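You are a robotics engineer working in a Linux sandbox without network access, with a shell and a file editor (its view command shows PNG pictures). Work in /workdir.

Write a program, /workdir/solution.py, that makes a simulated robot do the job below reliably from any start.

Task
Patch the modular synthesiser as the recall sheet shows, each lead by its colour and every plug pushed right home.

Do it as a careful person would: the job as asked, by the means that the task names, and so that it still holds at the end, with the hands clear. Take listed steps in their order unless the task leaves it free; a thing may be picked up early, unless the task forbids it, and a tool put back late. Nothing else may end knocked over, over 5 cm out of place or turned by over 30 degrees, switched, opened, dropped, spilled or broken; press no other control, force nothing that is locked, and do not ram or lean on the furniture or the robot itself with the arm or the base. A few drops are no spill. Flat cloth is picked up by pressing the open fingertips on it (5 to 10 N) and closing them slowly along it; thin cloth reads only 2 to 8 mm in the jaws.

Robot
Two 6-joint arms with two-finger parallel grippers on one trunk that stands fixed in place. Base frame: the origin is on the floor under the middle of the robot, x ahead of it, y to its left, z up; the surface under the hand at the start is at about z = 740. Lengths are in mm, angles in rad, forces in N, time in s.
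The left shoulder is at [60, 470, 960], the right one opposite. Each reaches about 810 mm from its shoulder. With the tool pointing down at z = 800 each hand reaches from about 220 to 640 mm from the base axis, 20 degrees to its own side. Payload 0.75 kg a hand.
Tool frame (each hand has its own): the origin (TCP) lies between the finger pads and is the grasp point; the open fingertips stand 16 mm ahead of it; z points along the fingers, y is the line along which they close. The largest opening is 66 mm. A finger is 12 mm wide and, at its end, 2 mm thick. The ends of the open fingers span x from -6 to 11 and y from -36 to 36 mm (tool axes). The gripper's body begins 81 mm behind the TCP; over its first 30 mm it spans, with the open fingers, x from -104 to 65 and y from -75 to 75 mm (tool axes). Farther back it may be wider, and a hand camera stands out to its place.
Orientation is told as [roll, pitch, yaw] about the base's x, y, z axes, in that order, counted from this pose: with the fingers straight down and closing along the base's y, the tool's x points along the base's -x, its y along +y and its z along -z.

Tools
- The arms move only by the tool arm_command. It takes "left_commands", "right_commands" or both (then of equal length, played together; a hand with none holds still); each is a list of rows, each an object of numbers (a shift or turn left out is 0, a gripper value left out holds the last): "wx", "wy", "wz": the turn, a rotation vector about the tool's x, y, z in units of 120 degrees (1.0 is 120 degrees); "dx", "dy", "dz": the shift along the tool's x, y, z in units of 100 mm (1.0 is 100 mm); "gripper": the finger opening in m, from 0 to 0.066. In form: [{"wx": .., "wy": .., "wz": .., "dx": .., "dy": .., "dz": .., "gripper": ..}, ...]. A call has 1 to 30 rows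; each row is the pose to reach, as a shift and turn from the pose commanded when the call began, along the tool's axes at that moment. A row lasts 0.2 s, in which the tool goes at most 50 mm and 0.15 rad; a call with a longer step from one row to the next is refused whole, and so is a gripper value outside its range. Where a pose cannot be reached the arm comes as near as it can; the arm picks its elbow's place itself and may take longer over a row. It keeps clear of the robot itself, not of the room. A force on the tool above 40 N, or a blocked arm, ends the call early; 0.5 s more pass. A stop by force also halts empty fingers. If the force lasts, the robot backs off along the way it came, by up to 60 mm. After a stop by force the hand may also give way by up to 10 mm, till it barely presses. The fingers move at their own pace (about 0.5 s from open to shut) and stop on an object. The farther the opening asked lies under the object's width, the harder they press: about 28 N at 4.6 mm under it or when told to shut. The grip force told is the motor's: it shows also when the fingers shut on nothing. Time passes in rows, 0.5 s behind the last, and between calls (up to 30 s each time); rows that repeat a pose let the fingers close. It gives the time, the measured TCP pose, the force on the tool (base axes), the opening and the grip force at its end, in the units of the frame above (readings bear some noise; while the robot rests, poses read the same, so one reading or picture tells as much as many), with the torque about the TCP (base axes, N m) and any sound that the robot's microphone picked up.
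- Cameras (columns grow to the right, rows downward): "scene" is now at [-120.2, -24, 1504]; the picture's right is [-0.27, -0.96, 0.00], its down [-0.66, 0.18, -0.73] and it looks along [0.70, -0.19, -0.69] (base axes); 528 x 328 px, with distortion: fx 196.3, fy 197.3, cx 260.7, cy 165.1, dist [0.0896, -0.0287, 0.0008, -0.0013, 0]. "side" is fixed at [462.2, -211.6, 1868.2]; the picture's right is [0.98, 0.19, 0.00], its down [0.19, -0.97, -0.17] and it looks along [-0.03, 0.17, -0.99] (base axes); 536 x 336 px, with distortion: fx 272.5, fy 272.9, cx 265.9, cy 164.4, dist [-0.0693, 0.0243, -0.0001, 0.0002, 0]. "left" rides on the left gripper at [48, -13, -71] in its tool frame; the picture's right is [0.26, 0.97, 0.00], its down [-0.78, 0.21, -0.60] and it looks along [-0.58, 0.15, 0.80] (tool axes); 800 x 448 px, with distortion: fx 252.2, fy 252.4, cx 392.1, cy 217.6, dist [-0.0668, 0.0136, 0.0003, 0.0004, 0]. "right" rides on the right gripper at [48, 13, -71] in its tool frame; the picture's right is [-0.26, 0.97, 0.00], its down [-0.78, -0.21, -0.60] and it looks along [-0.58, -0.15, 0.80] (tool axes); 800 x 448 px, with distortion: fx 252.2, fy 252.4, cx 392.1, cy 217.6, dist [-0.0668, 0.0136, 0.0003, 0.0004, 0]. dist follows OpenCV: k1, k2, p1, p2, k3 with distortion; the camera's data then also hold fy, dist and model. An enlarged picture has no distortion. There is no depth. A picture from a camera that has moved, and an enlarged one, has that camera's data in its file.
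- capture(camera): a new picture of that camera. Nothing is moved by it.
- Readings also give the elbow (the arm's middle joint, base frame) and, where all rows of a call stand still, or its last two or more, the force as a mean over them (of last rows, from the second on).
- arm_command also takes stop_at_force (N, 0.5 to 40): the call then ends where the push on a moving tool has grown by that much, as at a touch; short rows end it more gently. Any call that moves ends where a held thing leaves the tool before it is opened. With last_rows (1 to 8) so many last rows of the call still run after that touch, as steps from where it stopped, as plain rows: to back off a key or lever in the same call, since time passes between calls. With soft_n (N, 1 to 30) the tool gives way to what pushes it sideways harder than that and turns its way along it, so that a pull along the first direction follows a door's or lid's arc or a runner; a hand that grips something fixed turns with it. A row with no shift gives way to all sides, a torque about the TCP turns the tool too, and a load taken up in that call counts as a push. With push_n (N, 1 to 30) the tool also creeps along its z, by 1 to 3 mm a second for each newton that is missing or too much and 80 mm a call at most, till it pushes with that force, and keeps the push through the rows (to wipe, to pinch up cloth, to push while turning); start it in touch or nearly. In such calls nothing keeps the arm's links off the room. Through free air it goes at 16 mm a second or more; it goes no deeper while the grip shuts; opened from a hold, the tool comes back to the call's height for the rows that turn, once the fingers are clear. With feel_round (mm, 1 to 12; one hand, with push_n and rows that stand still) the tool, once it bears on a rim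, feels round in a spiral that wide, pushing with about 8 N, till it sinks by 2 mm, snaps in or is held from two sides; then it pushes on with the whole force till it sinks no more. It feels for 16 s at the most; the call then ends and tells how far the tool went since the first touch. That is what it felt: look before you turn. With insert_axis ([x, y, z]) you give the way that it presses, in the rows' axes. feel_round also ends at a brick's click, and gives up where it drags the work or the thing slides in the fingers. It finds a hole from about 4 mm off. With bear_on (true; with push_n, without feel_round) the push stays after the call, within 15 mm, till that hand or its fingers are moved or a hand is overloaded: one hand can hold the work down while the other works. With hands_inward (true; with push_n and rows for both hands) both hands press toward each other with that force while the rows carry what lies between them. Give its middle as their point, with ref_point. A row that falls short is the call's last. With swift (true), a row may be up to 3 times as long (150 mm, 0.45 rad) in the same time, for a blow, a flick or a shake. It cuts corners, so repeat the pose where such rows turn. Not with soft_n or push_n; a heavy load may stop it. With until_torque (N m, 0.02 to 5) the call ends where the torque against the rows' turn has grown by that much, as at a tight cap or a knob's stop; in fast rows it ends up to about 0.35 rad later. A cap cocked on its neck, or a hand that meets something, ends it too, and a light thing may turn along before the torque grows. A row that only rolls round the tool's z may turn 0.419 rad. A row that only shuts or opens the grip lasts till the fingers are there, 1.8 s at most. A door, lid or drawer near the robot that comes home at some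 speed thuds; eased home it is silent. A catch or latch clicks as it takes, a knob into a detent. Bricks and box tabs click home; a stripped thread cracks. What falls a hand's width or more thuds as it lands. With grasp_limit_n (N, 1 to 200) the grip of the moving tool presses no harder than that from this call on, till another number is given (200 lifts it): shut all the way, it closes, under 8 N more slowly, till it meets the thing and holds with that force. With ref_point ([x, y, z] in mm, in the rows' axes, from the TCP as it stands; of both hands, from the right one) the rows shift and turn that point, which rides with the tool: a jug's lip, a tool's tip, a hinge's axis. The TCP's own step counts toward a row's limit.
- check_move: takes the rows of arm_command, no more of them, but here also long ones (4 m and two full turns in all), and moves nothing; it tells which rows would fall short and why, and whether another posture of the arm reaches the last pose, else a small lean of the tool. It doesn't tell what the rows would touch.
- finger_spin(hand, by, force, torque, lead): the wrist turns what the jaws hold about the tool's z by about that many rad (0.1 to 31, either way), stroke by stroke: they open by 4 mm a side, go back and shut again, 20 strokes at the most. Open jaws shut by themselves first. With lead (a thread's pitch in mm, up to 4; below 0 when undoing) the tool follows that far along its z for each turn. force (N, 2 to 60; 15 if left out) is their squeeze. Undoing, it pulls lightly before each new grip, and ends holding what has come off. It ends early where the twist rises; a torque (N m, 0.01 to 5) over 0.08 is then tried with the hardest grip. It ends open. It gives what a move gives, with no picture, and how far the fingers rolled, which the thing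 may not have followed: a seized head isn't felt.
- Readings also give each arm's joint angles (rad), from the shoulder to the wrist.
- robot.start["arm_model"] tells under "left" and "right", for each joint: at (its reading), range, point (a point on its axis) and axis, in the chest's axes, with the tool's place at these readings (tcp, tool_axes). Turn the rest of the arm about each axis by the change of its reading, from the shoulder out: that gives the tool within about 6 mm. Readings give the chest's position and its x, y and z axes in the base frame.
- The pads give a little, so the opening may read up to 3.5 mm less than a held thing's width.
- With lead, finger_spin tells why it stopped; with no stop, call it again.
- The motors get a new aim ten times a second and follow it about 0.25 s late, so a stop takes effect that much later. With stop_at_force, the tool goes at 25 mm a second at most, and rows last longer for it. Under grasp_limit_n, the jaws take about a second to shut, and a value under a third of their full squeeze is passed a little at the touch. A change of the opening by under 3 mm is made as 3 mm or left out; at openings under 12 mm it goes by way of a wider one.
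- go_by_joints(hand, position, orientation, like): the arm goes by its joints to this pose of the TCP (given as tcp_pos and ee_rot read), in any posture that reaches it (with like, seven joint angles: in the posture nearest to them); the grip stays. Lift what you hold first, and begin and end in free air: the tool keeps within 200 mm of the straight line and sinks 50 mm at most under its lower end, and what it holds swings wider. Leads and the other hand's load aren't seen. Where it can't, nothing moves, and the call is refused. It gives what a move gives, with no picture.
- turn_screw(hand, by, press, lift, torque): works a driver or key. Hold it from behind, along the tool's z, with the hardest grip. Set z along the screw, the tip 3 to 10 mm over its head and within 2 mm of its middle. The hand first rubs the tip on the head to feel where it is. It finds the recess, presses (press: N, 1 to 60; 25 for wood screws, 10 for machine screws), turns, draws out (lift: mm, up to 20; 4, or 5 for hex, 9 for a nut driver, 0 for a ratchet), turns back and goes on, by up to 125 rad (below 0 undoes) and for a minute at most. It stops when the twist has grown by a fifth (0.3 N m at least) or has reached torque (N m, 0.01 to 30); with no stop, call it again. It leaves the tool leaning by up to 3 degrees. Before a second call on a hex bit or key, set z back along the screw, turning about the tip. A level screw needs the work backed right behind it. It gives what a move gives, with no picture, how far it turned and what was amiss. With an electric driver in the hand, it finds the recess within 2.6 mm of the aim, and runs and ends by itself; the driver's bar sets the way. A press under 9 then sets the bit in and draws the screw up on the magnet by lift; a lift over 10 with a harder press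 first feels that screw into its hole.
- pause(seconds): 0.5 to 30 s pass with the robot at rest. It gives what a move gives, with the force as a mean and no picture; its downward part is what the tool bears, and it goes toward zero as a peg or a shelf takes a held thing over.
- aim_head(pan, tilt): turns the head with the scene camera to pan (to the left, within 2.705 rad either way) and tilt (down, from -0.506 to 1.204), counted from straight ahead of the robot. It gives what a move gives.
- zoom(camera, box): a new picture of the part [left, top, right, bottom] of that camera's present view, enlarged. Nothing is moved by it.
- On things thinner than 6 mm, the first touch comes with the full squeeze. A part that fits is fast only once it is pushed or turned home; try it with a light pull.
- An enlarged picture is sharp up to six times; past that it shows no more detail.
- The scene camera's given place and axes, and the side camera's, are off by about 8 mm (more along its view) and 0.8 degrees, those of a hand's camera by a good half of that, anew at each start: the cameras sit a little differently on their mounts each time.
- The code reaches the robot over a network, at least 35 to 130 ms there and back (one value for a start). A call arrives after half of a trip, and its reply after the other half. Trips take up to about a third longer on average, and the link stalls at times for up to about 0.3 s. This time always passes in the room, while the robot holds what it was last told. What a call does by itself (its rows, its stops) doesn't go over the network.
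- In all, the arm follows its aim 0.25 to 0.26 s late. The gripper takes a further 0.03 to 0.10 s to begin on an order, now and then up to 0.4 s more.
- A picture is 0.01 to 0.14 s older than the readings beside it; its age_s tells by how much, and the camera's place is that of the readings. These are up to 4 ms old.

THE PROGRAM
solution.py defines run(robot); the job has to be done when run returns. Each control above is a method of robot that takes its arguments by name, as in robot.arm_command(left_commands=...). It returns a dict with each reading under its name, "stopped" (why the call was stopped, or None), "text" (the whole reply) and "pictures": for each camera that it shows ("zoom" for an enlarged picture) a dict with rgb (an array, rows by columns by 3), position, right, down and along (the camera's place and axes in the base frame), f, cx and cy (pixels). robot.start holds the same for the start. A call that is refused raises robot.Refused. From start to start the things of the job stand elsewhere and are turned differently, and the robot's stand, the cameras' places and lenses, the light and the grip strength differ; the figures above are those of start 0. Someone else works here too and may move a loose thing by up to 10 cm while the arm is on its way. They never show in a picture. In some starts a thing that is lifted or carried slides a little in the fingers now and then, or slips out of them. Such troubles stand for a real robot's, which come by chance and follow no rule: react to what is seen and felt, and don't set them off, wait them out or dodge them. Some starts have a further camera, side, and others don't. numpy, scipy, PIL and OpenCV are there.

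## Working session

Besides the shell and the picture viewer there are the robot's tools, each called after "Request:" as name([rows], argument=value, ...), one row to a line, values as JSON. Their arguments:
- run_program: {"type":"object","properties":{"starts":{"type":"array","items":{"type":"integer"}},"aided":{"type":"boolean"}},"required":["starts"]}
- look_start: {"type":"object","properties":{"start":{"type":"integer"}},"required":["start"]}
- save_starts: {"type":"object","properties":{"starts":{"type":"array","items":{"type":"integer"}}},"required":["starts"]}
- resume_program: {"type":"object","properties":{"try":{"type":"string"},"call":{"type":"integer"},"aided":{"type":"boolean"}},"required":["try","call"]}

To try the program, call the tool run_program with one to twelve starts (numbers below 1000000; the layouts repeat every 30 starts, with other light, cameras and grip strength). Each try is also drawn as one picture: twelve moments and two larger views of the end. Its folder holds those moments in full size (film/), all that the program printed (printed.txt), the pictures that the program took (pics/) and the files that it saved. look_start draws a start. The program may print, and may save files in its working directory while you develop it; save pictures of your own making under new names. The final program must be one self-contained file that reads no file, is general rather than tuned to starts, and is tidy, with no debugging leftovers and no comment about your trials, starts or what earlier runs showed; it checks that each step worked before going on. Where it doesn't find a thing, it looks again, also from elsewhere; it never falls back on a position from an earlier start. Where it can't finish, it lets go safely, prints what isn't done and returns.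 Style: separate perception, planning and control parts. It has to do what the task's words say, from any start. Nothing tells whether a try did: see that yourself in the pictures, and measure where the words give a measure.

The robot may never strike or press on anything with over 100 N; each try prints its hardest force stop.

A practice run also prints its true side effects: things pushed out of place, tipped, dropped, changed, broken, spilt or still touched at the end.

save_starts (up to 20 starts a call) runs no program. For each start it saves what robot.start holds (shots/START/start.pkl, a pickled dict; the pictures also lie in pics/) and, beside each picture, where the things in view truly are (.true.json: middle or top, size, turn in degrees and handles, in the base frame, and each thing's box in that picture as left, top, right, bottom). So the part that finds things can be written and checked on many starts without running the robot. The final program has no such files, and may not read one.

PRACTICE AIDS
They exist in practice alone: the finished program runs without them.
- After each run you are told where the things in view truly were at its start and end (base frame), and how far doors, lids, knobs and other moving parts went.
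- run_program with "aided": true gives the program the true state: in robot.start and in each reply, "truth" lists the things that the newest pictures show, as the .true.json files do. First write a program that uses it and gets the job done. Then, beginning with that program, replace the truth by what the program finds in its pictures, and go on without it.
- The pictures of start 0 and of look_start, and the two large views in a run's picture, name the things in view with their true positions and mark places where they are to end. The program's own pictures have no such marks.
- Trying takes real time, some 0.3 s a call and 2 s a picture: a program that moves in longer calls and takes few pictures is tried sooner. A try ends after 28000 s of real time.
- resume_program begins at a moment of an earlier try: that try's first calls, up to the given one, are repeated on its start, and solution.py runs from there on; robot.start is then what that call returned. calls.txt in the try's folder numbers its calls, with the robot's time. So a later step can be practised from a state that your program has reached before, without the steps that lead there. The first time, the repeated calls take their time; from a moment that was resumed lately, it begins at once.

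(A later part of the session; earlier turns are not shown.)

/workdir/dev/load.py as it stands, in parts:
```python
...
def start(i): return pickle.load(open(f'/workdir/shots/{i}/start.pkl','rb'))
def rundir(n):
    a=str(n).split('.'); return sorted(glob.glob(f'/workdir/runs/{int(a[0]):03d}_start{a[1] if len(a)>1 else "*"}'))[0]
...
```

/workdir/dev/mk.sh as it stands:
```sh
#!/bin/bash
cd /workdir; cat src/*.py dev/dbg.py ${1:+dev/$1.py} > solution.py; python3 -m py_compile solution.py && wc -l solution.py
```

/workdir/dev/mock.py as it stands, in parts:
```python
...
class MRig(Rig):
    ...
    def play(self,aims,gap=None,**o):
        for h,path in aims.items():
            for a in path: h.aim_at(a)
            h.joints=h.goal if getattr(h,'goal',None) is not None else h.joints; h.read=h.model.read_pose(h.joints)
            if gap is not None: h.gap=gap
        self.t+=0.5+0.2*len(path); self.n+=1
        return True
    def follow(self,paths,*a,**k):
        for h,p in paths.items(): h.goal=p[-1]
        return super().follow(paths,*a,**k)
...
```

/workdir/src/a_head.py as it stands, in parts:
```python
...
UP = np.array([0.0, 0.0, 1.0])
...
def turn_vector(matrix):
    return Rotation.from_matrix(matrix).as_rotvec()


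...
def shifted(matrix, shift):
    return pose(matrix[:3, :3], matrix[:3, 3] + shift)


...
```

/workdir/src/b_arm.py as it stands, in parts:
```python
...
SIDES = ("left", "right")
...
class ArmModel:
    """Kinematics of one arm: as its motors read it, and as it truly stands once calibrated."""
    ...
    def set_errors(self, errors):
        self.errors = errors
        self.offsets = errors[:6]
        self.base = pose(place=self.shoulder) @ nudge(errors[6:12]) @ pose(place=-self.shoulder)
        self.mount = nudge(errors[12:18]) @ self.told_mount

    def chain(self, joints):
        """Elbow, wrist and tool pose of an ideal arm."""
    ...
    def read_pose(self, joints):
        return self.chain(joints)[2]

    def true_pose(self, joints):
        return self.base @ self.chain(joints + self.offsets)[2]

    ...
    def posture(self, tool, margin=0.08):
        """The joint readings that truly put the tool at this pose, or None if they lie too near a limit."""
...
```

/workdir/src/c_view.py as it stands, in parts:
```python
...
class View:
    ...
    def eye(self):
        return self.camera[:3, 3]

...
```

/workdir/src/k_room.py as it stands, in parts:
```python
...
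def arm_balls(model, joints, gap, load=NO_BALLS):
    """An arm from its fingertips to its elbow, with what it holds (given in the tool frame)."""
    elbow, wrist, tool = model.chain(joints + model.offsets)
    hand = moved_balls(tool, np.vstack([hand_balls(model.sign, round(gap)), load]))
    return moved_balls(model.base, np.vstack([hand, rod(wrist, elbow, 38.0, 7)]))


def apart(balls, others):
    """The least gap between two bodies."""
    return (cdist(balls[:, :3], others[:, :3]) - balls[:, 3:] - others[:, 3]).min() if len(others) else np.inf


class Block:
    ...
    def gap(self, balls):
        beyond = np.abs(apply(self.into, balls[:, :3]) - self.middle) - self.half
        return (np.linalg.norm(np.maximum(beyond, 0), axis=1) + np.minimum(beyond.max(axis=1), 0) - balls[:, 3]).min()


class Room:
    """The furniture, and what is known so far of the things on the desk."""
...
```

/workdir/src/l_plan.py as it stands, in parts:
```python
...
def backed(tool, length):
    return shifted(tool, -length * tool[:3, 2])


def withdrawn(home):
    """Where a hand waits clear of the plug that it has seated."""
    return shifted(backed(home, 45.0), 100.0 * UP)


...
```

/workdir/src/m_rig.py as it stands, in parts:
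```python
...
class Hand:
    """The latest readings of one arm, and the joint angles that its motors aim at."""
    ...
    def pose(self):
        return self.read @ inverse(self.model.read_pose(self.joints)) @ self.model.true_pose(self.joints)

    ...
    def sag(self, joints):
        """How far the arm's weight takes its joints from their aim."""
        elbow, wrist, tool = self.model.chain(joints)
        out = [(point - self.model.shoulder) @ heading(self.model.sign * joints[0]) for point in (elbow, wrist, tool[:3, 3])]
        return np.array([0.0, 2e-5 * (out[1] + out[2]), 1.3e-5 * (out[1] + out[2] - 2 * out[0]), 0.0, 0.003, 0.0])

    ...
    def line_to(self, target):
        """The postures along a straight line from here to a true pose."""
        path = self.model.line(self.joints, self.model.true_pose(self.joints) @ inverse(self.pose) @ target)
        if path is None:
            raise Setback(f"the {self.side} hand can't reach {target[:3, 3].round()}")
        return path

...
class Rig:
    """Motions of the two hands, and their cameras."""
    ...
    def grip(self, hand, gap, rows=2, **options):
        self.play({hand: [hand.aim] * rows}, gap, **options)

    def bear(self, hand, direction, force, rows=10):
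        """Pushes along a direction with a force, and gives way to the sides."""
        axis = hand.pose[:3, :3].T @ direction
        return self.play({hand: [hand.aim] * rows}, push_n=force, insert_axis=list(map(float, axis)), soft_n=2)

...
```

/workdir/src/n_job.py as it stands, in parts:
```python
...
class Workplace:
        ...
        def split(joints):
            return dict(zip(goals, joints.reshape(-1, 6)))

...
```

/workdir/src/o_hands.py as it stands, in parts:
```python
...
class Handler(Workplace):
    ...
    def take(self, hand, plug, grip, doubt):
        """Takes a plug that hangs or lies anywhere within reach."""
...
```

```bash
cd /workdir && sed -n 38,72p runs/028_start32/printed.txt | cut -c1-170; echo ......; sed -n 300,345p runs/028_start35/printed.txt | cut -c1-170; python3 - <<'E'
import pickle,numpy as np
np.set_printoptions(precision=1,suppress=True,linewidth=200)
for r in ('028_start32','028_start35','028_start33','028_start31'):
    c=pickle.load(open(f'/workdir/runs/{r}/cal.pkl','rb')); print(r,c['P'][:3,3],np.degrees(np.arctan2(c['P'][1,0],c['P'][0,0])),{s:np.degrees(e[:6]) for s,e in c['err'].items()})
E
sed -n 1,40p src/d_panel.py
```

```text
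    grip#30 right 1.5 0.98
    holds at 49.0 slant 50.3 [0.3 5.2] 12.4
  plan yellow [('right', 0), ('right', 2)]
  >insert yellow right 0 t=140 c=85
    chose at 0.11
    azimuth 32 [ 1.3  0.8  1.4 -1.3  0.6  1.7]
    chose at 0.27
    grip#31 right 0.3 0.92
    holds at 49.0 slant 50.4 [0.3 5.2] 12.4
    grip#32 left 0.3 0.90
    holds at 12.8 slant -89.5 [ 0.4 12. ] 5.0
    jack 0.68 [-1.8 -0.   1.3]
    grip#35 right 0.3 0.93
    holds at 49.1 slant 50.5 [0.3 5. ] 12.1
    probe [-0.1 -0.4 -3. ] [1.3 1.1 1.7]
    probe [-0.1 -0.1 -7.3] [1.4 0.6 0.5]
    push 8 16.6 [-0.9 -2.5  6.2] False
    push 14 11.5 [-1.5 -3.6 11.3] False
    push 19 3.1 [-1.8 -3.  15.3] False
    push 24 -0.8 [-2.  -2.9 21.1] True
    STOPPED right hand out of reach, approached as far as the arm can: row 5 (row 5: the arm would meet the robot's body; short by 7.0 mm and 0.0 rad)
    STOPPED right hand out of reach, approached as far as the arm can: row 1 (row 1: the arm would meet the robot's body; short by 6.0 mm and 0.017 rad)
setback: the right hand was stopped (None)
  >recover yellow t=165 c=106
    grip#38 left 0.3 0.89
    holds at 12.8 slant -89.4 [ 0.4 12. ] 5.0
    STOPPED right hand out of reach, approached as far as the arm can: row 1 (row 1: the arm would meet the robot's body; short by 8.0 mm and 0.0 rad)
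    STOPPED right hand out of reach, approached as far as the arm can: row 1 (row 1: the arm would meet the robot's body; short by 7.0 mm and 0.0 rad)
setback: the right hand was stopped (None)
  plan yellow [('right', 2)]
  >hand_over yellow left t=173 c=111
    chose at 0.43
    handover [307.   49.  991.2] [-0.7  0.8  0.1]
    grip#39 left 0.3 0.96
    holds at 12.8 slant -89.1 [ 0.3 11.5] 5.0
......
    holds at 47.6 slant 51.1 [0.3 6.3] 12.7
  plan white [('left', 1), ('right', 6)]
  >insert white left 1 t=589 c=385
    chose at 0.13
    azimuth 8 [ 1.3  0.7  1.7 -1.   1.   2.1]
    chose at 0.87
    grip#124 left 0.3 0.77
    holds at 47.4 slant 51.6 [0.  7.1] 13.0
    grip#125 right 0.3 0.93
    holds at 47.7 slant 51.3 [0.1 6.1] 12.7
    jack 0.60 [-2.3  0.4  0.7]
    grip#128 left 0.3 0.78
    holds at 47.5 slant 51.7 [0.  7.1] 13.0
    probe [ 0.2 -0.9 -0.6] [-0.7 -0.1  0.6]
    probe [ 0.6  0.2 -4.7] [0.8 0.5 1.6]
    push 8 12.2 [-1.4  1.7  5.2] False
    push 14 10.4 [-2.5  3.1 12.7] False
    push 19 9.6 [-1.   2.7 17.2] False
    push 24 -0.8 [ 0.4  2.6 19.7] True
    STOPPED left hand out of reach, approached as far as the arm can: row 4 (row 4: the arm would meet the robot's body; short by 13.0 mm and 0.0 rad)
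    STOPPED left hand out of reach, approached as far as the arm can: row 1 (row 1: the arm would meet the robot's body; short by 5.0 mm and 0.0 rad)
setback: the left hand was stopped (None)
  >recover white t=636 c=409
    grip#131 right 0.3 0.88
    holds at 47.7 slant 51.4 [0.1 6.1] 12.7
    STOPPED left hand out of reach, approached as far as the arm can: row 1 (row 1: the arm would meet the robot's body; short by 7.0 mm and 0.0 rad)
    STOPPED left hand out of reach, approached as far as the arm can: row 1 (row 1: the arm would meet the robot's body; short by 8.0 mm and 0.0 rad)
setback: the left hand was stopped (None)
    STOPPED left hand out of reach, approached as far as the arm can: row 1 (row 1: the arm would meet the robot's body; short by 14.0 mm and 0.035 rad)
setback: a free move was cut short (None)
  plan white [('right', 6)]
  >insert white right 6 t=640 c=414
    chose at 0.45
    azimuth -12 [ 1.2  0.6  1.8 -1.2  1.   2.2]
    STOPPED left hand out of reach, approached as far as the arm can: row 1 (row 1: the arm would meet the robot's body; short by 13.0 mm and 0.035 rad)
setback: a free move was cut short (None)
  >recover white t=640 c=419
    grip#134 right 0.3 0.92
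    holds at 47.7 slant 51.4 [0.2 6.1] 12.7
    STOPPED left hand out of reach, approached as far as the arm can: row 1 (row 1: the arm would meet the robot's body; short by 8.0 mm and 0.0 rad)
    STOPPED left hand out of reach, approached as far as the arm can: row 1 (row 1: the arm would meet the robot's body; short by 7.0 mm and 0.0 rad)
setback: the left hand was stopped (None)
  plan white [('right', 6)]
  >insert white right 6 t=648 c=424
    chose at 0.44
    azimuth -12 [ 1.2  0.6  1.8 -1.2  1.   2.2]
028_start32 [285.1 -54.9 800. ] 4.397207101440574 {'left': array([ 0.1,  0.1,  0.2, -0.6, -1.5,  0.8]), 'right': array([-0.7,  0.1,  0.1,  2.6, -1.7,  1.6])}
028_start35 [340.9 -82.5 800. ] 2.716685833102292 {'left': array([ 0.7,  0. ,  0.4, -5.3,  3.3,  5.3]), 'right': array([ 0.6,  0.2, -0.2,  0.9, -0.4, -0.6])}
028_start33 [315.4 -55.3 800. ] 3.9895140282408845 {'left': array([-0. , -0.1,  0.1,  0.5, -0.1, -0.9]), 'right': array([ 0. ,  0.1, -0. , -0.3,  0.8, -0.4])}
028_start31 [370.9 -99.3 800. ] 5.967162593279969 {'left': array([ 2. ,  0.5, -0.3, -4.8, -1.8, -2.5]), 'right': array([-0.9,  0.3,  0.1,  1.1,  0.6, -7. ])}
# --------------------------------------------------------------------------------------------------
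# Perception: the synthesiser's panel
# --------------------------------------------------------------------------------------------------
# The panel frame lies on the panel between the middle jacks: x to the back, y to the left, z up.

TABLE_Z, PANEL_Z = 740.0, 800.0
COLUMN_PITCH, ROW_PITCH = 56.0, 43.0
RING_INNER, RING_OUTER = 3.68, 9.04
MODULES = {"CLOCK": ("BEAT", "HALF"), "ENVELOPE": ("GATE", "OUT"), "WOBBLE": ("SINE", "SQUARE"),
           "OSCILLATOR": ("PITCH", "RAMP", "PULSE"), "FILTER": ("IN", "CUTOFF", "OUT"),
           "AMPLIFIER": ("IN", "LEVEL", "OUT")}
JACK_NAMES = [f"{module} {jack}" for module, jacks in MODULES.items() for jack in jacks]
JACK_CELLS = np.array([(row, column) for column, jacks in enumerate(MODULES.values()) for row in range(len(jacks))])
JACKS = np.c_[(1 - JACK_CELLS[:, 0]) * ROW_PITCH, (2.5 - JACK_CELLS[:, 1]) * COLUMN_PITCH, np.zeros(len(JACK_CELLS))]


def find_rings(view, frame, half_x, half_y, step, least):
    """Jack rings on the x-y plane of a frame, as rows of x, y and likeness."""
    xs, ys = np.arange(-half_x, half_x, step), np.arange(-half_y, half_y, step)
    flat = view.flatten(view.rgb.mean(axis=2), frame, xs, ys)
    half = int(12.0 / step)
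    radius = np.hypot(*np.mgrid[-half:half + 1, -half:half + 1]) * step
    ring = np.clip((radius - RING_INNER) / step + 0.5, 0, 1) * np.clip((RING_OUTER - radius) / step + 0.5, 0, 1)
    match = cv2.matchTemplate(flat, ring.astype(np.float32), cv2.TM_CCOEFF_NORMED)
    variance = cv2.blur(flat * flat, ring.shape) - cv2.blur(flat, ring.shape) ** 2
    hole, rim, ground = (cv2.filter2D(flat, -1, (part / part.sum()).astype(np.float32))
                         for part in (radius < 2.3, np.abs(radius - 6.3) < 1.5, np.abs(radius - 11.5) < 1.0))
    match[((variance < 16.0) | (rim - hole < 0.3 * (rim - ground)))[half:-half, half:-half]] = 0.0
    peaks = (match == ndimage.maximum_filter(match, 2 * half)) & (match > least)
    i, j = np.nonzero(peaks[1:-1, 1:-1])
    i, j = i + 1, j + 1
    x = xs[i + half] + step * peak_offset(match[i - 1, j], match[i, j], match[i + 1, j])
    y = ys[j + half] + step * peak_offset(match[i, j - 1], match[i, j], match[i, j + 1])
    return np.c_[x, y, match[i, j]]


def grow_lattice(points, first, second):
    """Row and column numbers of the points that lie on the lattice through two neighbours in a row."""
    across = points[second] - points[first]
    down = np.array([across[1], -across[0]]) * ROW_PITCH / COLUMN_PITCH
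```

```bash
cd /workdir && cat > tmp/body.py <<'E'
from dev.load import *
st=start(0)
for run,ns in (('28.32',(32,35)),('28.35',(125,128)),('28.32',None)):
    L=pickle.load(open(rundir(run)+'/log.pkl','rb')); c=pickle.load(open(rundir(run)+'/cal.pkl','rb'))
    if ns is None: break
    N={s:ArmModel(s,st) for s in SIDES}; M={s:ArmModel(s,st) for s in SIDES}
    for s in SIDES: M[s].set_errors(c['err'][s])
    o,h=L[ns[0]],L[ns[1]]; so,sh=o['side'],h['side']; jo=o['view']['joints']; T=shifted(h['tool'],-45*UP)
    print(run,sh,'other',so,N[so].chain(jo)[0],N[so].chain(jo)[1],N[so].read_pose(jo)[:3,3])
    for back in (0,15,30,45):
        j=M[sh].posture(backed(T,back)); e,w,t=N[sh].chain(j)
        print(back,j,'elbow',e,'wrist',w,'tcp',t[:3,3],'apart true %.0f nominal %.0f'%(apart(arm_balls(M[sh],j,24),arm_balls(M[so],jo,5)),apart(arm_balls(N[sh],j,24),arm_balls(N[so],jo,5))),'stand %.0f'%Room().blocks['stand'].gap(arm_balls(N[sh],j,24)))
E
PYTHONPATH=. python3 tmp/body.py; python3 - <<'E'
import pickle
st=pickle.load(open('/workdir/shots/0/start.pkl','rb'))
print(st.keys()); print(st['arm_model']['left'])
E
```

```text
dict_keys(['stopped', 'text', 't', 'left_tcp_pos', 'left_ee_rot', 'left_contact_force', 'left_moment', 'left_finger_gap', 'left_grip_force', 'left_joint angles', 'left_elbow', 'right_tcp_pos', 'right_ee_rot', 'right_contact_force', 'right_moment', 'right_finger_gap', 'right_grip_force', 'right_joint angles', 'right_elbow', 'chest position', 'chest axes', 'head pan, tilt', 'pictures', 'arm_model'])
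{'at': [0.92031, 0.36739, 0.0, 1.35368, 0.00087, 1.44251, 0.91473], 'range': [[-3.05433, 3.05433], [-1.81514, 1.22173], [0.0, 0.0], [0.03491, 3.10669], [-3.05433, 3.05433], [-1.8326, 2.19911], [-3.05433, 3.05433]], 'point': [[60.0, 470.0, -48.1], [60.0, 470.0, 0.0], [60.0, 470.0, 0.0], [158.9, 340.0, 258.6], [278.7, 182.7, 228.6], [338.6, 104.0, 213.7], [337.1, 105.8, 108.9]], 'axis': [[0.0, 0.0, -1.0], [0.7958, 0.6056, 0.0], [0.0, 0.0, 0.0], [0.7958, 0.6056, 0.0], [-0.5988, 0.7868, 0.1498], [0.7957, 0.6057, -0.0009], [0.0141, -0.017, 0.9998]], 'slides': [False, False, False, False, False, False, False], 'tcp': [335.8, 107.4, 14.0], 'tool_axes': [[-0.9999, 0.0045, 0.0134], [0.0047, 0.9998, 0.017], [-0.0134, 0.017, -0.9998]]}Traceback (most recent call last):
  File "/workdir/tmp/body.py", line 1, in <module>
    from dev.load import *
  File "/workdir/dev/load.py", line 3, in <module>
    for _f in sorted(glob.glob('/workdir/src/*.py')): exec(compile(open(_f).read(),_f,'exec'))
                                                      ~~~~^^^^^^^^^^^^^^^^^^^^^^^^^^^^^^^^^^^^
  File "/workdir/src/a_head.py", line 10, in <module>
    import cv2
ModuleNotFoundError: No module named 'cv2'
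```

```bash
cd /workdir && ls runs/028_start35/film runs/028_start35/pics | grep -v json | grep -v zoom | tr '\n' ' ' | cut -c1-1500; cat dev/sh.py
```

```text
runs/028_start35/film: 00_0s.png 01_48s.png 02_97s.png 03_153s.png 04_233s.png 05_372s.png 06_545s.png 07_636s.png 08_726s.png 09_912s.png 10_1118s.png 11_1182s.png  runs/028_start35/pics: 000_left.png 000_right.png 000_scene.png 000_side.png 004_right.png 007_right.png 011_right.png 015_right.png 019_right.png 023_right.png 027_right.png 032_left.png 036_left.png 040_left.png 044_left.png 047_left.png 051_left.png 105_left.png 167_side.png 169_scene.png 176_left.png 214_left.png 233_side.png 235_scene.png 279_right.png 321_right.png 350_side.png 352_scene.png 395_side.png 397_scene.png 409_side.png 411_scene.png 436_left.png 452_side.png 454_scene.png 462_side.png 464_scene.png 473_right.png 496_side.png 498_scene.png 543_right.png 576_right.png 590_side.png 592_scene.png 632_right.png 664_right.png 680_side.png 682_scene.png 743_left.png 768_right.png 783_side.png 785_scene.png 787_side.png 789_scene.png 
import sys; exec(open('/workdir/dev/load.py').read())
sys.path.insert(0,'/workdir'); from dev.mont import mont
ims=[]
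for a in sys.argv[3:]:
    r,ns=a.split(':'); L=logged(r)
    for n in ns.split(','):
        l=L[int(n)]; v=asview(l); im=np.clip(np.sqrt(v.rgb/255)*270,0,255).astype(np.uint8).copy()
        if 'plug' in l: drawplug(v,Plug(*l['plug']),im,(255,0,255))
        cv2.putText(im,f"{r}#{n} {l['tag']} {l.get('share',0):.2f}",(5,28),0,0.9,(255,255,0),2); ims.append(im[...,::-1].copy())
mont(ims,'/workdir/tmp/m.png',int(sys.argv[1]),int(sys.argv[2]))
```

```bash
cd /workdir && sed -i 's/^from dev.load import \*/exec(open("dev\/load.py").read())/' tmp/body.py && python3 tmp/body.py
```

```text
28.32 right other left [  89.62  432.96 1262.05] [ 274.58  202.26 1312.75] [ 383.76  127.9  1162.99]
0 [ 1.33  0.76  1.45 -1.31  0.61  1.73] elbow [ 120.08 -226.48 1134.83] wrist [177.48   6.26 954.45] tcp [311.76  89.13 832.05] apart true 193 nominal 189 stand 4
15 [ 1.35  0.72  1.5  -1.31  0.62  1.74] elbow [ 114.39 -233.02 1145.36] wrist [167.83  -0.09 964.02] tcp [302.12  82.92 841.73] apart true 191 nominal 188 stand 4
30 [ 1.36  0.68  1.54 -1.31  0.63  1.75] elbow [ 108.74 -239.92 1155.36] wrist [158.18  -6.43 973.59] tcp [292.49  76.69 851.4 ] apart true 191 nominal 188 stand 11
45 [ 1.38  0.64  1.58 -1.3   0.65  1.76] elbow [ 103.15 -247.17 1164.84] wrist [148.52 -12.78 983.17] tcp [282.86  70.44 861.06] apart true 190 nominal 188 stand 20
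28.35 left other right [  86.42 -412.91 1259.19] [ 203.81 -158.83 1151.2 ] [ 312.02 -128.96  986.04]
0 [ 1.31  0.67  1.67 -1.03  0.98  2.1 ] elbow [ 121.23  244.44 1157.34] wrist [177.86  35.94 949.21] tcp [320.42  52.93 810.4 ] apart true 118 nominal 119 stand 5
15 [ 1.33  0.65  1.67 -1.01  1.    2.09] elbow [ 114.18  247.7  1163.01] wrist [166.19  34.39 958.57] tcp [308.59  51.36 819.6 ] apart true 115 nominal 116 stand -4
30 [ 1.36  0.62  1.68 -0.99  1.03  2.08] elbow [ 107.32  251.08 1168.32] wrist [154.52  32.86 967.94] tcp [296.76  49.78 828.8 ] apart true 109 nominal 115 stand -0
45 [ 1.38  0.6   1.68 -0.96  1.06  2.07] elbow [ 100.68  254.54 1173.26] wrist [142.85  31.32 977.31] tcp [284.94  48.19 838.01] apart true 101 nominal 107 stand 9
```

View /workdir/runs/028_start35/film/07_636s.png

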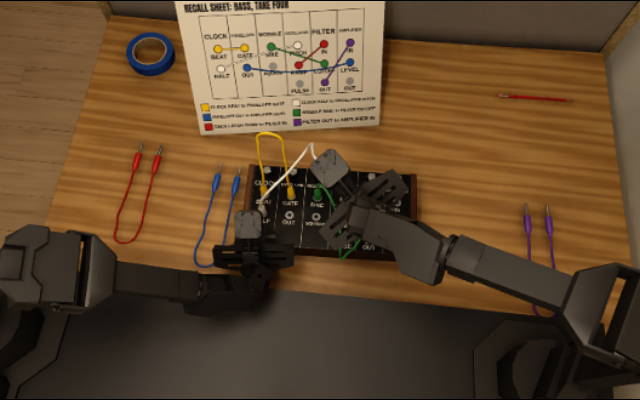

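```bash
cd /workdir && sed -n 92,112p runs/028_start32/calls.txt; cat > dev/ex19.py <<'E'
def run(robot):
    rig=Rig(robot); h=rig.hands['right']
    print(robot.start['text'][:900])
    print('read',h.read[:3,3],h.joints*57.3)
    def cm(name,rows):
        print(name,robot.check_move(right_commands=rows)['text'][:170])
    for name,d in (('back',-h.read[:3,2]),('up',UP),('down',-UP),('-x',np.array([-1.,0,0])),('+x',np.array([1.,0,0])),('+y',np.array([0,1.,0])),('-y',np.array([0,-1.,0]))):
        v=h.read[:3,:3].T@d
        cm(name,[dict(zip(('dx','dy','dz'),map(float,v*k*0.04))) for k in range(1,31)])
    r=robot.arm_command(right_commands=[dict(gripper=0.024)]); print(r['text'][:500]); h.take(r)
    for name,d in (('back',-h.read[:3,2]),('up',UP),('down',-UP),('-x',np.array([-1.,0,0]))):
        v=h.read[:3,:3].T@d
        cm(name,[dict(zip(('dx','dy','dz'),map(float,v*k*0.04))) for k in range(1,31)])
    print((' '*200+'\n')*0)
E
dev/mk.sh ex19
```

```text
92 147.7 s zoom
93 149.1 s arm_command
94 150.3 s arm_command
95 151.5 s arm_command
96 154.0 s arm_command
97 156.8 s arm_command
98 159.4 s arm_command
99 161.9 s arm_command
100 162.9 s arm_command
101 164.5 s arm_command
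102 165.3 s arm_command
103 165.3 s capture
104 165.4 s zoom
105 165.5 s capture
106 165.6 s zoom
107 165.7 s zoom
108 166.6 s arm_command
109 167.4 s arm_command
110 168.1 s arm_command
111 172.6 s arm_command
112 176.2 s arm_command
2145 solution.py
```

Request:
resume_program(try="028_start32", call=99)

```text
start 32: the program ran to its end; ended at 164 s after 12 calls; force stops 0; side effects: modular case is still touched; modular yellow lead a is still touched; picture: runs/030_start32/film.png
truly, at the start (base frame, mm): yellow patch lead middle [316.0, 280.0, 743.0]; yellow patch plug middle [443.0, 302.0, 747.0], turned 90.0 degrees; yellow patch plug middle [443.0, 257.0, 747.0], turned 90.0 degrees; white patch lead middle [456.0, -288.0, 746.0]; white patch plug middle [573.0, -255.0, 747.0], turned 62.0 degrees; white patch plug middle [552.0, -294.0, 747.0], turned 62.0 degrees; blue patch lead middle [379.0, 201.0, 743.0]; blue patch plug middle [506.0, 190.0, 747.0], turned 75.0 degrees; blue patch plug middle [494.0, 146.0, 747.0], turned 75.0 degrees; green patch lead middle [333.0, -256.0, 743.0]; green patch plug middle [460.0, -253.0, 747.0], turned 81.0 degrees; green patch plug middle [453.0, -297.0, 747.0], turned 85.0 degrees; red patch lead middle [308.0, 405.0, 743.0]; red patch plug middle [435.0, 395.0, 747.0], turned 75.0 degrees; red patch plug middle [423.0, 351.0, 747.0], turned 75.0 degrees; purple patch lead middle [338.0, -448.0, 743.0]
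truly, at the end (base frame, mm): yellow patch lead middle [345.0, 149.0, 972.0]; yellow patch plug middle [374.0, 131.0, 1139.0], turned 115.0 degrees; yellow patch plug middle [312.0, 86.0, 808.0], turned 100.0 degrees; white patch lead middle [456.0, -288.0, 746.0]; white patch plug middle [573.0, -255.0, 747.0], turned 62.0 degrees; white patch plug middle [552.0, -294.0, 747.0], turned 62.0 degrees; blue patch lead middle [379.0, 201.0, 743.0]; blue patch plug middle [506.0, 190.0, 747.0], turned 75.0 degrees; blue patch plug middle [494.0, 146.0, 747.0], turned 75.0 degrees; green patch lead middle [333.0, -256.0, 743.0]; green patch plug middle [460.0, -253.0, 747.0], turned 81.0 degrees; green patch plug middle [453.0, -297.0, 747.0], turned 85.0 degrees; red patch lead middle [308.0, 405.0, 743.0]; red patch plug middle [435.0, 395.0, 747.0], turned 75.0 degrees; red patch plug middle [423.0, 351.0, 747.0], turned 75.0 degrees; purple patch lead middle [338.0, -448.0, 743.0]
894, -0.045, 0.0, 1.449, -0.223, 1.052, 0.323]
left_elbow: [88.8, 434.0, 1262.1]
right_tcp_pos: [310.5, 88.8, 828.8]
right_ee_rot: [-0.063, -0.965, 0.658]
right_contact_force: [-2.4, -2.6, 23.1]
right_mean force: [-2.14, -3.1, 20.8]
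right_moment: [-0.18, -0.08, -0.04]
right_finger_gap: 12.1
right_grip_force: 29.0
right_joint angles: [1.333, 0.77, 0.0, 1.496, -1.475, 0.6, 1.901]
right_elbow: [119.0, -225.9, 1134.0]
right joints allow a turn about the tool's z of: [1.047, -1.396]
chest position: [-0.4, -0.2, 960.1]
chest axes: [[1.0, 0.0, 0.0003], [0.0, 1.0, 0.0002], [-0.0003, -0.0002, 1.0]]
heard: snap
read [310.5  88.8 828.8] [ 76.4  44.1  85.7 -84.5  34.4 108.9]
back right hand would fall short: row 12, 13, 14, 15, 16, 17, 18, 19, 20, 21, 22, 23, 24, 25, 26, 27, 28, 29, 30 (row 12: the arm would meet the robot's body; short by 7.0 mm 
up every row is in reach
down right hand would fall short: row 7, 8, 9, 10, 11, 12, 13, 14, 15, 16, 17, 18, 19, 20, 21, 22, 23, 24, 25, 26, 27, 28, 29, 30 (row 7: the arm would meet the robot's body; 
-x right hand would fall short: row 6, 7, 8, 9, 10, 11, 12, 13, 14, 15, 16, 17, 18, 19, 20, 21, 22, 23, 24, 25, 26, 27, 28, 29, 30 (row 6: the arm would meet the robot's bod
+x every row is in reach
+y right hand would fall short: row 29, 30 (row 29: joint 2 at its end (1 is at the shoulder); short by 4.0 mm and 0.0 rad; no clear posture reaches the last pose from here;
-y every row is in reach
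t: 163.4
left_tcp_pos: [383.3, 130.2, 1162.8]
left_ee_rot: [0.012, -0.721, -0.614]
left_contact_force: [0.5, -1.6, 0.0]
left_mean force: [0.62, -1.52, 0.33]
left_moment: [-0.01, -0.02, 0.05]
left_finger_gap: 5.0
left_grip_force: 29.0
left_joint angles: [0.894, -0.045, 0.0, 1.449, -0.223, 1.052, 0.323]
left_elbow: [88.8, 434.0, 1262.1]
right_tcp_pos: [308.8, 87.5, 823.0]
right_ee_rot: [-0.065, -0.953, 0.662]
right_contact_force: [0.3, -1.2, 20.8]
right_mean force: [-0.56, -0.68, 21.04]
right_mome
back right hand would fall short: row 12, 13, 14, 15, 16, 17, 18, 19, 20, 21, 22, 23, 24, 25, 26, 27, 28, 29, 30 (row 12: the arm would meet the robot's body; short by 7.0 mm 
up every row is in reach
down right hand would fall short: row 7, 8, 9, 10, 11, 12, 13, 14, 15, 16, 17, 18, 19, 20, 21, 22, 23, 24, 25, 26, 27, 28, 29, 30 (row 7: the arm would meet the robot's body; 
-x right hand would fall short: row 6, 7, 8, 9, 10, 11, 12, 13, 14, 15, 16, 17, 18, 19, 20, 21, 22, 23, 24, 25, 26, 27, 28, 29, 30 (row 6: the arm would meet the robot's bod
```

```bash
cd /workdir && sed -n 218,229p runs/028_start32/printed.txt | cut -c1-150;  sed -n 78,88p runs/028_start33/printed.txt | cut -c1-150; sed -n 160,170p runs/028_start33/printed.txt | cut -c1-150; cat > dev/ex19.py <<'E'
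def run(robot):
    rig=Rig(robot); h=rig.hands['right']
    print(robot.start['text'][:100])
    def st(n): print(n,h.read[:3,3],h.joints*57.3,h.force,rig.reply['t'])
    st('start')
    for k in range(3):
        rig.bear(h,-UP,1,5); st('relief')
    print([l for l in rig.reply['text'].split('\n') if not l.startswith(('left','right_','chest'))])
    rig.grip(h,24,1); st('open')
    v=-np.array([0,0,1.]); print(robot.check_move(right_commands=[dict(zip(('dx','dy','dz'),map(float,v*k*0.04))) for k in range(1,31)])['text'][:170])
    g=withdrawn(h.pose); t=backed(h.pose,45); rig.follow({h:h.line_to(t)},120); st('back'); print(h.pose[:3,3]-t[:3,3],(h.joints-h.sag(h.joints)-h.aim)*1000)
    rig.follow({h:h.line_to(g)},120); st('up'); print(h.pose[:3,3]-g[:3,3],(h.joints-h.sag(h.joints)-h.aim)*1000)
E
dev/mk.sh ex19
```

```text
    probe [ 0.5 -1.3 -0.7] [-0.6  2.6  7.2]
    probe [ 0.3 -2.8 -1.2] [-3.1  5.4  7.8]
    probe [-1.5  0.7 -0.4] [-0.1 -1.5  1.5]
    probe [-0.7 -0.3 -5.1] [ 0.2 -3.4  2.1]
    push 8 18.9 [-0.5  0.6  6.9] False
    push 14 12.4 [-1.2  1.5 11.2] False
    push 19 9.7 [-2.3  3.4 17.4] False
    push 24 0.0 [-1.2  1.  20.7] True
    STOPPED left hand out of reach, approached as far as the arm can: row 1 (row 1: the arm can't take that pose from this posture; short by 0.0 mm an
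  plan white [('left', 6)]
  >hand_over white right t=407 c=280
    chose at 0.43
    holds at 48.8 slant 49.7 [0.3 5.8] 12.2
    probe [-0.3  1.  -0.4] [ 0.4 -0.8  0.8]
    probe [ 0.2  0.6 -2.6] [-0.4  2.1  2. ]
    probe [ 0.7  0.4 -5.2] [0.3 1.7 0.3]
    push 8 11.1 [-1.9  4.2  5.3] False
    push 14 9.7 [-3.   5.3 12.2] False
    push 19 8.5 [-1.9  4.2 17.4] False
    push 24 -1.6 [-1.6  3.6 20.1] True
    STOPPED left hand out of reach, approached as far as the arm can: row 1 (row 1: the arm can't take that pose from this posture; short by 0.0 mm an
>take_stock green right t=227 c=143
  lying right {'white': [array([ 414., -359.]), array([ 419., -404.])], 'purple': [array([ 545., -436.]), array([ 549., -481.])]} {'white': np.float64
    grip#76 right 0.3 0.94
    holds at 49.1 slant 50.4 [0.  3.6] 12.3
    probe [-0.4 -0.2 -1.3] [0.  0.7 1.1]
    probe [-0.2  0.1 -4.1] [-2.6 -4.6  2. ]
    push 8 18.2 [-2.7 -4.5  5.4] False
    push 14 11.9 [-3.4 -4.7 11.3] False
    push 19 9.5 [-2.5 -4.1 16.9] False
    push 24 -1.3 [-2.7 -4.6 20.3] True
  STOPPED left hand out of reach, approached as far as the arm can: row 7 (row 7: the arm can't take that pose from this posture; short by 16.0 mm and
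FAILED 378.1 Setback('a free move was cut short (None)') ['run:2102', 'work:2049', 'patch_lead:2042', 'rest:1440', 'travel:1431']
                                                                                                                                                      
2143 solution.py
```

Request:
resume_program(try="028_start32", call=99)

```text
start 32: the program ran to its end; ended at 172 s after 7 calls; force stops 0; side effects: modular yellow lead a is still touched; picture: runs/031_start32/film.png
truly, at the start (base frame, mm): yellow patch lead middle [316.0, 280.0, 743.0]; yellow patch plug middle [443.0, 302.0, 747.0], turned 90.0 degrees; yellow patch plug middle [443.0, 257.0, 747.0], turned 90.0 degrees; white patch lead middle [456.0, -288.0, 746.0]; white patch plug middle [573.0, -255.0, 747.0], turned 62.0 degrees; white patch plug middle [552.0, -294.0, 747.0], turned 62.0 degrees; blue patch lead middle [379.0, 201.0, 743.0]; blue patch plug middle [506.0, 190.0, 747.0], turned 75.0 degrees; blue patch plug middle [494.0, 146.0, 747.0], turned 75.0 degrees; green patch lead middle [333.0, -256.0, 743.0]; green patch plug middle [460.0, -253.0, 747.0], turned 81.0 degrees; green patch plug middle [453.0, -297.0, 747.0], turned 85.0 degrees; red patch lead middle [308.0, 405.0, 743.0]; red patch plug middle [435.0, 395.0, 747.0], turned 75.0 degrees; red patch plug middle [423.0, 351.0, 747.0], turned 75.0 degrees; purple patch lead middle [338.0, -448.0, 743.0]
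truly, at the end (base frame, mm): yellow patch lead middle [344.0, 149.0, 972.0]; yellow patch plug middle [374.0, 131.0, 1140.0], turned 115.0 degrees; yellow patch plug middle [312.0, 86.0, 808.0], turned 102.0 degrees; white patch lead middle [456.0, -288.0, 746.0]; white patch plug middle [573.0, -255.0, 747.0], turned 62.0 degrees; white patch plug middle [552.0, -294.0, 747.0], turned 62.0 degrees; blue patch lead middle [379.0, 201.0, 743.0]; blue patch plug middle [506.0, 190.0, 747.0], turned 75.0 degrees; blue patch plug middle [494.0, 146.0, 747.0], turned 75.0 degrees; green patch lead middle [333.0, -256.0, 743.0]; green patch plug middle [460.0, -253.0, 747.0], turned 81.0 degrees; green patch plug middle [453.0, -297.0, 747.0], turned 85.0 degrees; red patch lead middle [308.0, 405.0, 743.0]; red patch plug middle [435.0, 395.0, 747.0], turned 75.0 degrees; red patch plug middle [423.0, 351.0, 747.0], turned 75.0 degrees; purple patch lead middle [338.0, -448.0, 743.0]
t: 161.9
left_tcp_pos: [383.2, 130.0, 1162.8]
left_ee_rot: [0.012, -0.721, -0.614]
left_contact_forc
start [310.5  88.8 828.8] [ 76.4  44.1  85.7 -84.5  34.4 108.9] [-2.1 -3.1 20.8] 161.9
relief [310.1  87.9 828.3] [ 76.   43.6  85.3 -79.8  33.3 103.6] [5.3 9.7 9.2] 163.5
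relief [310.5  87.9 828.2] [ 75.9  43.6  84.7 -77.8  33.3 101.7] [3.3 4.9 5.2] 165.1
relief [310.5  87.9 828.1] [ 75.9  43.6  84.5 -76.7  33.3 100.5] [2.8 5.3 3.5] 166.7
['t: 166.7', "right joints allow a turn about the tool's z of: [1.222, -1.92]"]
open [311.4  84.1 824.2] [ 75.9  43.9  84.5 -75.6  34.  100.4] [0.6 1.1 1.2] 167.7
every row is in reach
back [283.2  62.2 842.4] [ 78.6  37.7  92.1 -75.3  36.  101.6] [ 1.   3.9 -2. ] 169.6
[ 1.6 -3.2 -9.8] [-10.3  28.2  -5.3  -7.8  -6.2 -12.4]
up [281.7  65.6 952. ] [ 78.9  26.9  87.6 -58.8  41.9  81.5] [ 0.4 -0.5 -1.4] 171.8
[ 0.1  0.2 -0.2] [-4.  14.9  3.7 -0.3  1.1  6.7]
```

```bash
cd /workdir && cat > dev/ex19.py <<'E'
def run(robot):
    rig=Rig(robot); h=rig.hands['right']; out=[]; rng=np.random.default_rng(0)
    def st(): out.append((h.aim.copy(),h.joints.copy(),h.force.copy(),np.array(rig.reply['right_moment'])))
    st(); base=h.aim.copy()
    up=h.model.posture(shifted(h.model.true_pose(base),22*UP))
    for k in range(14):
        a=up+rng.uniform(-1,1,6)*[0.012,0.02,0.02,0.07,0.07,0.07]
        rig.play({h:[a]*4}); st()
    rig.grip(h,24,1); rig.play({h:[h.model.posture(shifted(h.model.true_pose(h.aim),25*UP))]*3}); rig.follow({h:h.line_to(withdrawn(h.pose))},120)
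    base=h.aim.copy()
    for k in range(10):
        a=base+rng.uniform(-1,1,6)*0.04
        rig.play({h:[a]*4}); st()
    pickle.dump(out,open('k.pkl','wb')); print((' '*200+'\n')*6)
E
dev/mk.sh ex19
```

```text
2145 solution.py
```

Request:
resume_program(try="028_start32", call=99)

```text
start 32: the program crashed; ended at 173 s after 9 calls; force stops 0; side effects: modular yellow lead b is still touched; modular yellow lead a is still touched; picture: runs/032_start32/film.png
truly, at the start (base frame, mm): yellow patch lead middle [316.0, 280.0, 743.0]; yellow patch plug middle [443.0, 302.0, 747.0], turned 90.0 degrees; yellow patch plug middle [443.0, 257.0, 747.0], turned 90.0 degrees; white patch lead middle [456.0, -288.0, 746.0]; white patch plug middle [573.0, -255.0, 747.0], turned 62.0 degrees; white patch plug middle [552.0, -294.0, 747.0], turned 62.0 degrees; blue patch lead middle [379.0, 201.0, 743.0]; blue patch plug middle [506.0, 190.0, 747.0], turned 75.0 degrees; blue patch plug middle [494.0, 146.0, 747.0], turned 75.0 degrees; green patch lead middle [333.0, -256.0, 743.0]; green patch plug middle [460.0, -253.0, 747.0], turned 81.0 degrees; green patch plug middle [453.0, -297.0, 747.0], turned 85.0 degrees; red patch lead middle [308.0, 405.0, 743.0]; red patch plug middle [435.0, 395.0, 747.0], turned 75.0 degrees; red patch plug middle [423.0, 351.0, 747.0], turned 75.0 degrees; purple patch lead middle [338.0, -448.0, 743.0]
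truly, at the end (base frame, mm): yellow patch lead middle [344.0, 147.0, 971.0]; yellow patch plug middle [374.0, 131.0, 1140.0], turned 115.0 degrees; yellow patch plug middle [310.0, 82.0, 808.0], turned 101.0 degrees; white patch lead middle [456.0, -288.0, 746.0]; white patch plug middle [573.0, -255.0, 747.0], turned 62.0 degrees; white patch plug middle [552.0, -294.0, 747.0], turned 62.0 degrees; blue patch lead middle [379.0, 201.0, 743.0]; blue patch plug middle [506.0, 190.0, 747.0], turned 75.0 degrees; blue patch plug middle [494.0, 146.0, 747.0], turned 75.0 degrees; green patch lead middle [333.0, -256.0, 743.0]; green patch plug middle [460.0, -253.0, 747.0], turned 81.0 degrees; green patch plug middle [453.0, -297.0, 747.0], turned 85.0 degrees; red patch lead middle [308.0, 405.0, 743.0]; red patch plug middle [435.0, 395.0, 747.0], turned 75.0 degrees; red patch plug middle [423.0, 351.0, 747.0], turned 75.0 degrees; purple patch lead middle [338.0, -448.0, 743.0]
Traceback (most recent call last):
  File "solution.py", line 1315, in call
    reply = getattr(self.robot, name)(**arguments)
Refused: row 1 steps farther than a row can; nothing moved

The above exception was the direct cause of the following exception:

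Traceback (most recent call last):
  File "solution.py", line 2139, in run
    rig.play({h:[a]*4}); st()
    ~~~~~~~~^^^^^^^^^^^
  File "solution.py", line 1344, in play
    reply = self.call("arm_command", **rows, **options)
  File "solution.py", line 2099, in _c
    NC[0]+=1; before={h.side:(h.aim,h.joints) for h in self.hands.values()}; r=_call(self,name,**k); CALLS.append((NC[0],name,k,r['text'],before))
                                                                               ~~~~~^^^^^^^^^^^^^^^
  File "solution.py", line 1317, in call
    raise Setback(f"{name} was refused: {refusal}") from refusal
<run_path>.Setback: arm_command was refused: row 1 steps farther than a row can; nothing moved
```

```bash
cd /workdir && sed -i 's/\[0.012,0.02,0.02,0.07,0.07,0.07\]/[0.008,0.012,0.012,0.04,0.04,0.04]/; s/rig.play({h:\[a\]\*4})/rig.play({h:[(a+h.aim)\/2]+[a]*3})/g' dev/ex19.py && dev/mk.sh ex19
```

```text
2145 solution.py
```

Request:
resume_program(try="028_start32", call=99)

```text
start 32: the program ran to its end; ended at 200 s after 27 calls; force stops 0; side effects: modular yellow lead a is still touched; picture: runs/033_start32/film.png
truly, at the start (base frame, mm): yellow patch lead middle [316.0, 280.0, 743.0]; yellow patch plug middle [443.0, 302.0, 747.0], turned 90.0 degrees; yellow patch plug middle [443.0, 257.0, 747.0], turned 90.0 degrees; white patch lead middle [456.0, -288.0, 746.0]; white patch plug middle [573.0, -255.0, 747.0], turned 62.0 degrees; white patch plug middle [552.0, -294.0, 747.0], turned 62.0 degrees; blue patch lead middle [379.0, 201.0, 743.0]; blue patch plug middle [506.0, 190.0, 747.0], turned 75.0 degrees; blue patch plug middle [494.0, 146.0, 747.0], turned 75.0 degrees; green patch lead middle [333.0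, -256.0, 743.0]; green patch plug middle [460.0, -253.0, 747.0], turned 81.0 degrees; green patch plug middle [453.0, -297.0, 747.0], turned 85.0 degrees; red patch lead middle [308.0, 405.0, 743.0]; red patch plug middle [435.0, 395.0, 747.0], turned 75.0 degrees; red patch plug middle [423.0, 351.0, 747.0], turned 75.0 degrees; purple patch lead middle [338.0, -448.0, 743.0]
truly, at the end (base frame, mm): yellow patch lead middle [344.0, 149.0, 972.0]; yellow patch plug middle [374.0, 132.0, 1141.0], turned 115.0 degrees; yellow patch plug middle [311.0, 85.0, 808.0], turned 102.0 degrees; white patch lead middle [456.0, -288.0, 746.0]; white patch plug middle [573.0, -255.0, 747.0], turned 62.0 degrees; white patch plug middle [552.0, -294.0, 747.0], turned 62.0 degrees; blue patch lead middle [379.0, 201.0, 743.0]; blue patch plug middle [506.0, 190.0, 747.0], turned 75.0 degrees; blue patch plug middle [494.0, 146.0, 747.0], turned 75.0 degrees; green patch lead middle [333.0, -256.0, 743.0]; green patch plug middle [460.0, -253.0, 747.0], turned 81.0 degrees; green patch plug middle [453.0, -297.0, 747.0], turned 85.0 degrees; red patch lead middle [308.0, 405.0, 743.0]; red patch plug middle [435.0, 395.0, 747.0], turned 75.0 degrees; red patch plug middle [423.0, 351.0, 747.0], turned 75.0 degrees; purple patch lead middle [338.0, -448.0, 743.0]
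```

```bash
cd /workdir && cat > tmp/k.py <<'E'
exec(open("dev/load.py").read())
st=start(0); h=Hand('right',st); D=pickle.load(open('runs/033_start32/k.pkl','rb'))
def torques(m,j,F,M):
    T=m.read_pose(j); out=[]
    for e in np.eye(6)*1e-4:
        U=m.read_pose(j+e); out.append((F@(U[:3,3]-T[:3,3])/1000+M@turn_vector(U[:3,:3]@T[:3,:3].T))/1e-4)
    return np.array(out)
d=np.array([j-h.sag(j)-a for a,j,F,M in D]); t=np.array([torques(h.model,j,F,M) for a,j,F,M in D])
for r,q,x in zip(d,t,D): print(r*1000,q,x[2])
for i in range(6):
    A=np.c_[t[:15,i],np.ones(15)]; c=np.linalg.lstsq(A,d[:15,i],rcond=None)[0]; B=np.c_[t[15:,i],np.ones(10)]; e=np.linalg.lstsq(B,d[15:,i],rcond=None)[0]
    print(i,'mrad/Nm',c*1000,'rms',(A@c-d[:15,i]).std()*1000,'free',e*1000)
E
python3 tmp/k.py
```

```text
[0. 0. 0. 0. 0. 0.] [  0.38 -11.9   -6.05  -1.59   1.49  -0.14] [-2.14 -3.1  20.8 ]
[ -2.19  46.39   7.16  13.92 -31.    -5.15] [-0.14 -2.8  -5.45 -1.4  -1.15  0.05] [ 7.15 14.75  0.56]
[ -2.71  30.35 -11.93  -3.57 -34.2    1.65] [-0.59 -6.44 -9.72 -2.3  -1.63  0.21] [11.34 22.97  4.45]
[ -6.72  47.05 -13.39  39.19 -37.99 -25.45] [ 0.52 -2.38 -6.62 -1.36 -2.03  0.23] [ 8.41 20.86 -1.31]
[  2.2   39.74   7.46  28.3  -24.58 -18.9 ] [ 0.21 -2.77 -4.76 -1.12 -1.01  0.02] [ 5.33 12.64  1.55]
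[ -6.85  34.69 -15.81  -4.23 -34.78 -17.17] [ -0.99  -5.99 -10.2   -2.66  -1.66  -0.12] [13.6  26.08  3.38]
[-10.02  34.53   0.86  23.52 -22.96  -6.95] [-0.87 -3.69 -5.52 -1.29 -0.79  0.11] [ 7.31 12.73  2.67]
[ -4.77  22.54 -11.3   21.62 -26.66  -4.88] [ 0.31 -6.61 -7.61 -1.61 -1.13  0.22] [ 6.16 14.65  7.13]
[-11.51  32.77   1.7    5.02 -15.11 -12.98] [-1.56 -6.12 -6.44 -1.86  0.07 -0.32] [ 7.74 11.06  7.73]
[  5.66  25.93  -5.74  24.09 -46.05   2.19] [ 1.11 -4.89 -7.77 -1.5  -1.97  0.38] [ 6.81 19.46  2.93]
[ -5.38  37.3    2.31   9.53 -13.39  -2.29] [-0.73 -6.12 -5.7  -1.51 -0.03 -0.09] [4.92 7.9  8.  ]
[ -8.47  36.13  10.93  26.81 -20.83 -25.89] [-0.35 -3.57 -3.76 -1.12 -0.1  -0.27] [3.75 6.89 4.67]
[  3.81  23.3    5.38  22.8  -24.26 -11.3 ] [ 0.59 -6.08 -5.96 -1.37 -0.63  0.08] [3.41 9.65 7.67]
[ -0.05  25.01   2.16  -4.78 -22.55  -7.74] [ 0.07 -7.65 -6.88 -1.92 -0.13 -0.23] [ 4.43  9.8  10.51]
[ -8.18  34.87  -7.04  10.45 -16.28 -11.99] [-1.15 -6.16 -7.6  -2.03 -0.55 -0.05] [ 8.95 15.21  6.13]
[-2.16 -3.59  4.63 -5.74  3.57  1.04] [ 0.16 -0.17 -0.64 -0.16 -0.27 -0.03] [0.5  2.12 0.36]
[ -8.19 -13.41  16.31   7.73  -0.73 -12.21] [-0.36  0.07  0.84  0.16  0.5  -0.03] [-0.43 -3.18 -0.03]
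[ 0.11 -6.57 -9.52 10.03  5.37 -1.23] [ 0.06 -0.5  -0.59 -0.09 -0.15  0.03] [0.26 1.06 0.93]
[-7.14 -2.95  7.18  7.71  0.35 -8.12] [-0.3  -0.01  0.82  0.12  0.48 -0.05] [-0.54 -3.28  0.14]
[-0.23 12.5  -8.6  10.56 -0.77  0.08] [ 0.32  0.24 -0.49  0.01 -0.45  0.08] [ 0.48  2.48 -0.61]
[-8.63 18.3  -5.68  7.54 -2.54 -3.97] [ 0.53  0.22 -0.86 -0.11 -0.67  0.04] [ 0.55  3.93 -0.62]
[  3.46  17.86  -4.71  10.85   4.06 -15.97] [ 0.66  0.49 -0.47 -0.07 -0.53 -0.04] [ 0.06  3.22 -0.98]
[-0.04 14.97 14.33  8.76  5.88 -9.96] [-0.18  0.79  0.59  0.12  0.06 -0.06] [ 0.39 -0.2  -1.34]
[  6.23 -13.75   1.25   3.79   1.32  -8.76] [ 0.13 -0.62 -0.38 -0.09 -0.03 -0.01] [-0.26 -0.1   1.12]
[-5.72  1.7  -3.79  5.31  7.9   1.73] [ 0.19  0.18 -0.37 -0.03 -0.3   0.04] [ 0.31  1.93 -0.34]
0 mrad/Nm [ 5.51 -2.51] rms 2.98232464660564 free [ 4.79 -2.81]
1 mrad/Nm [ 4.25 54.93] rms 4.935116925196414 free [23.13  0.93]
2 mrad/Nm [ 4.25 26.53] rms 4.080208168095206 free [12.  3.]
3 mrad/Nm [24.79 54.9 ] rms 8.16267287473813 free [19.42  6.95]
4 mrad/Nm [ 11.55 -16.03] rms 3.316519942380892 free [-0.53  2.37]
5 mrad/Nm [14.73 -9.87] rms 8.233062159790892 free [83.67 -5.44]
```

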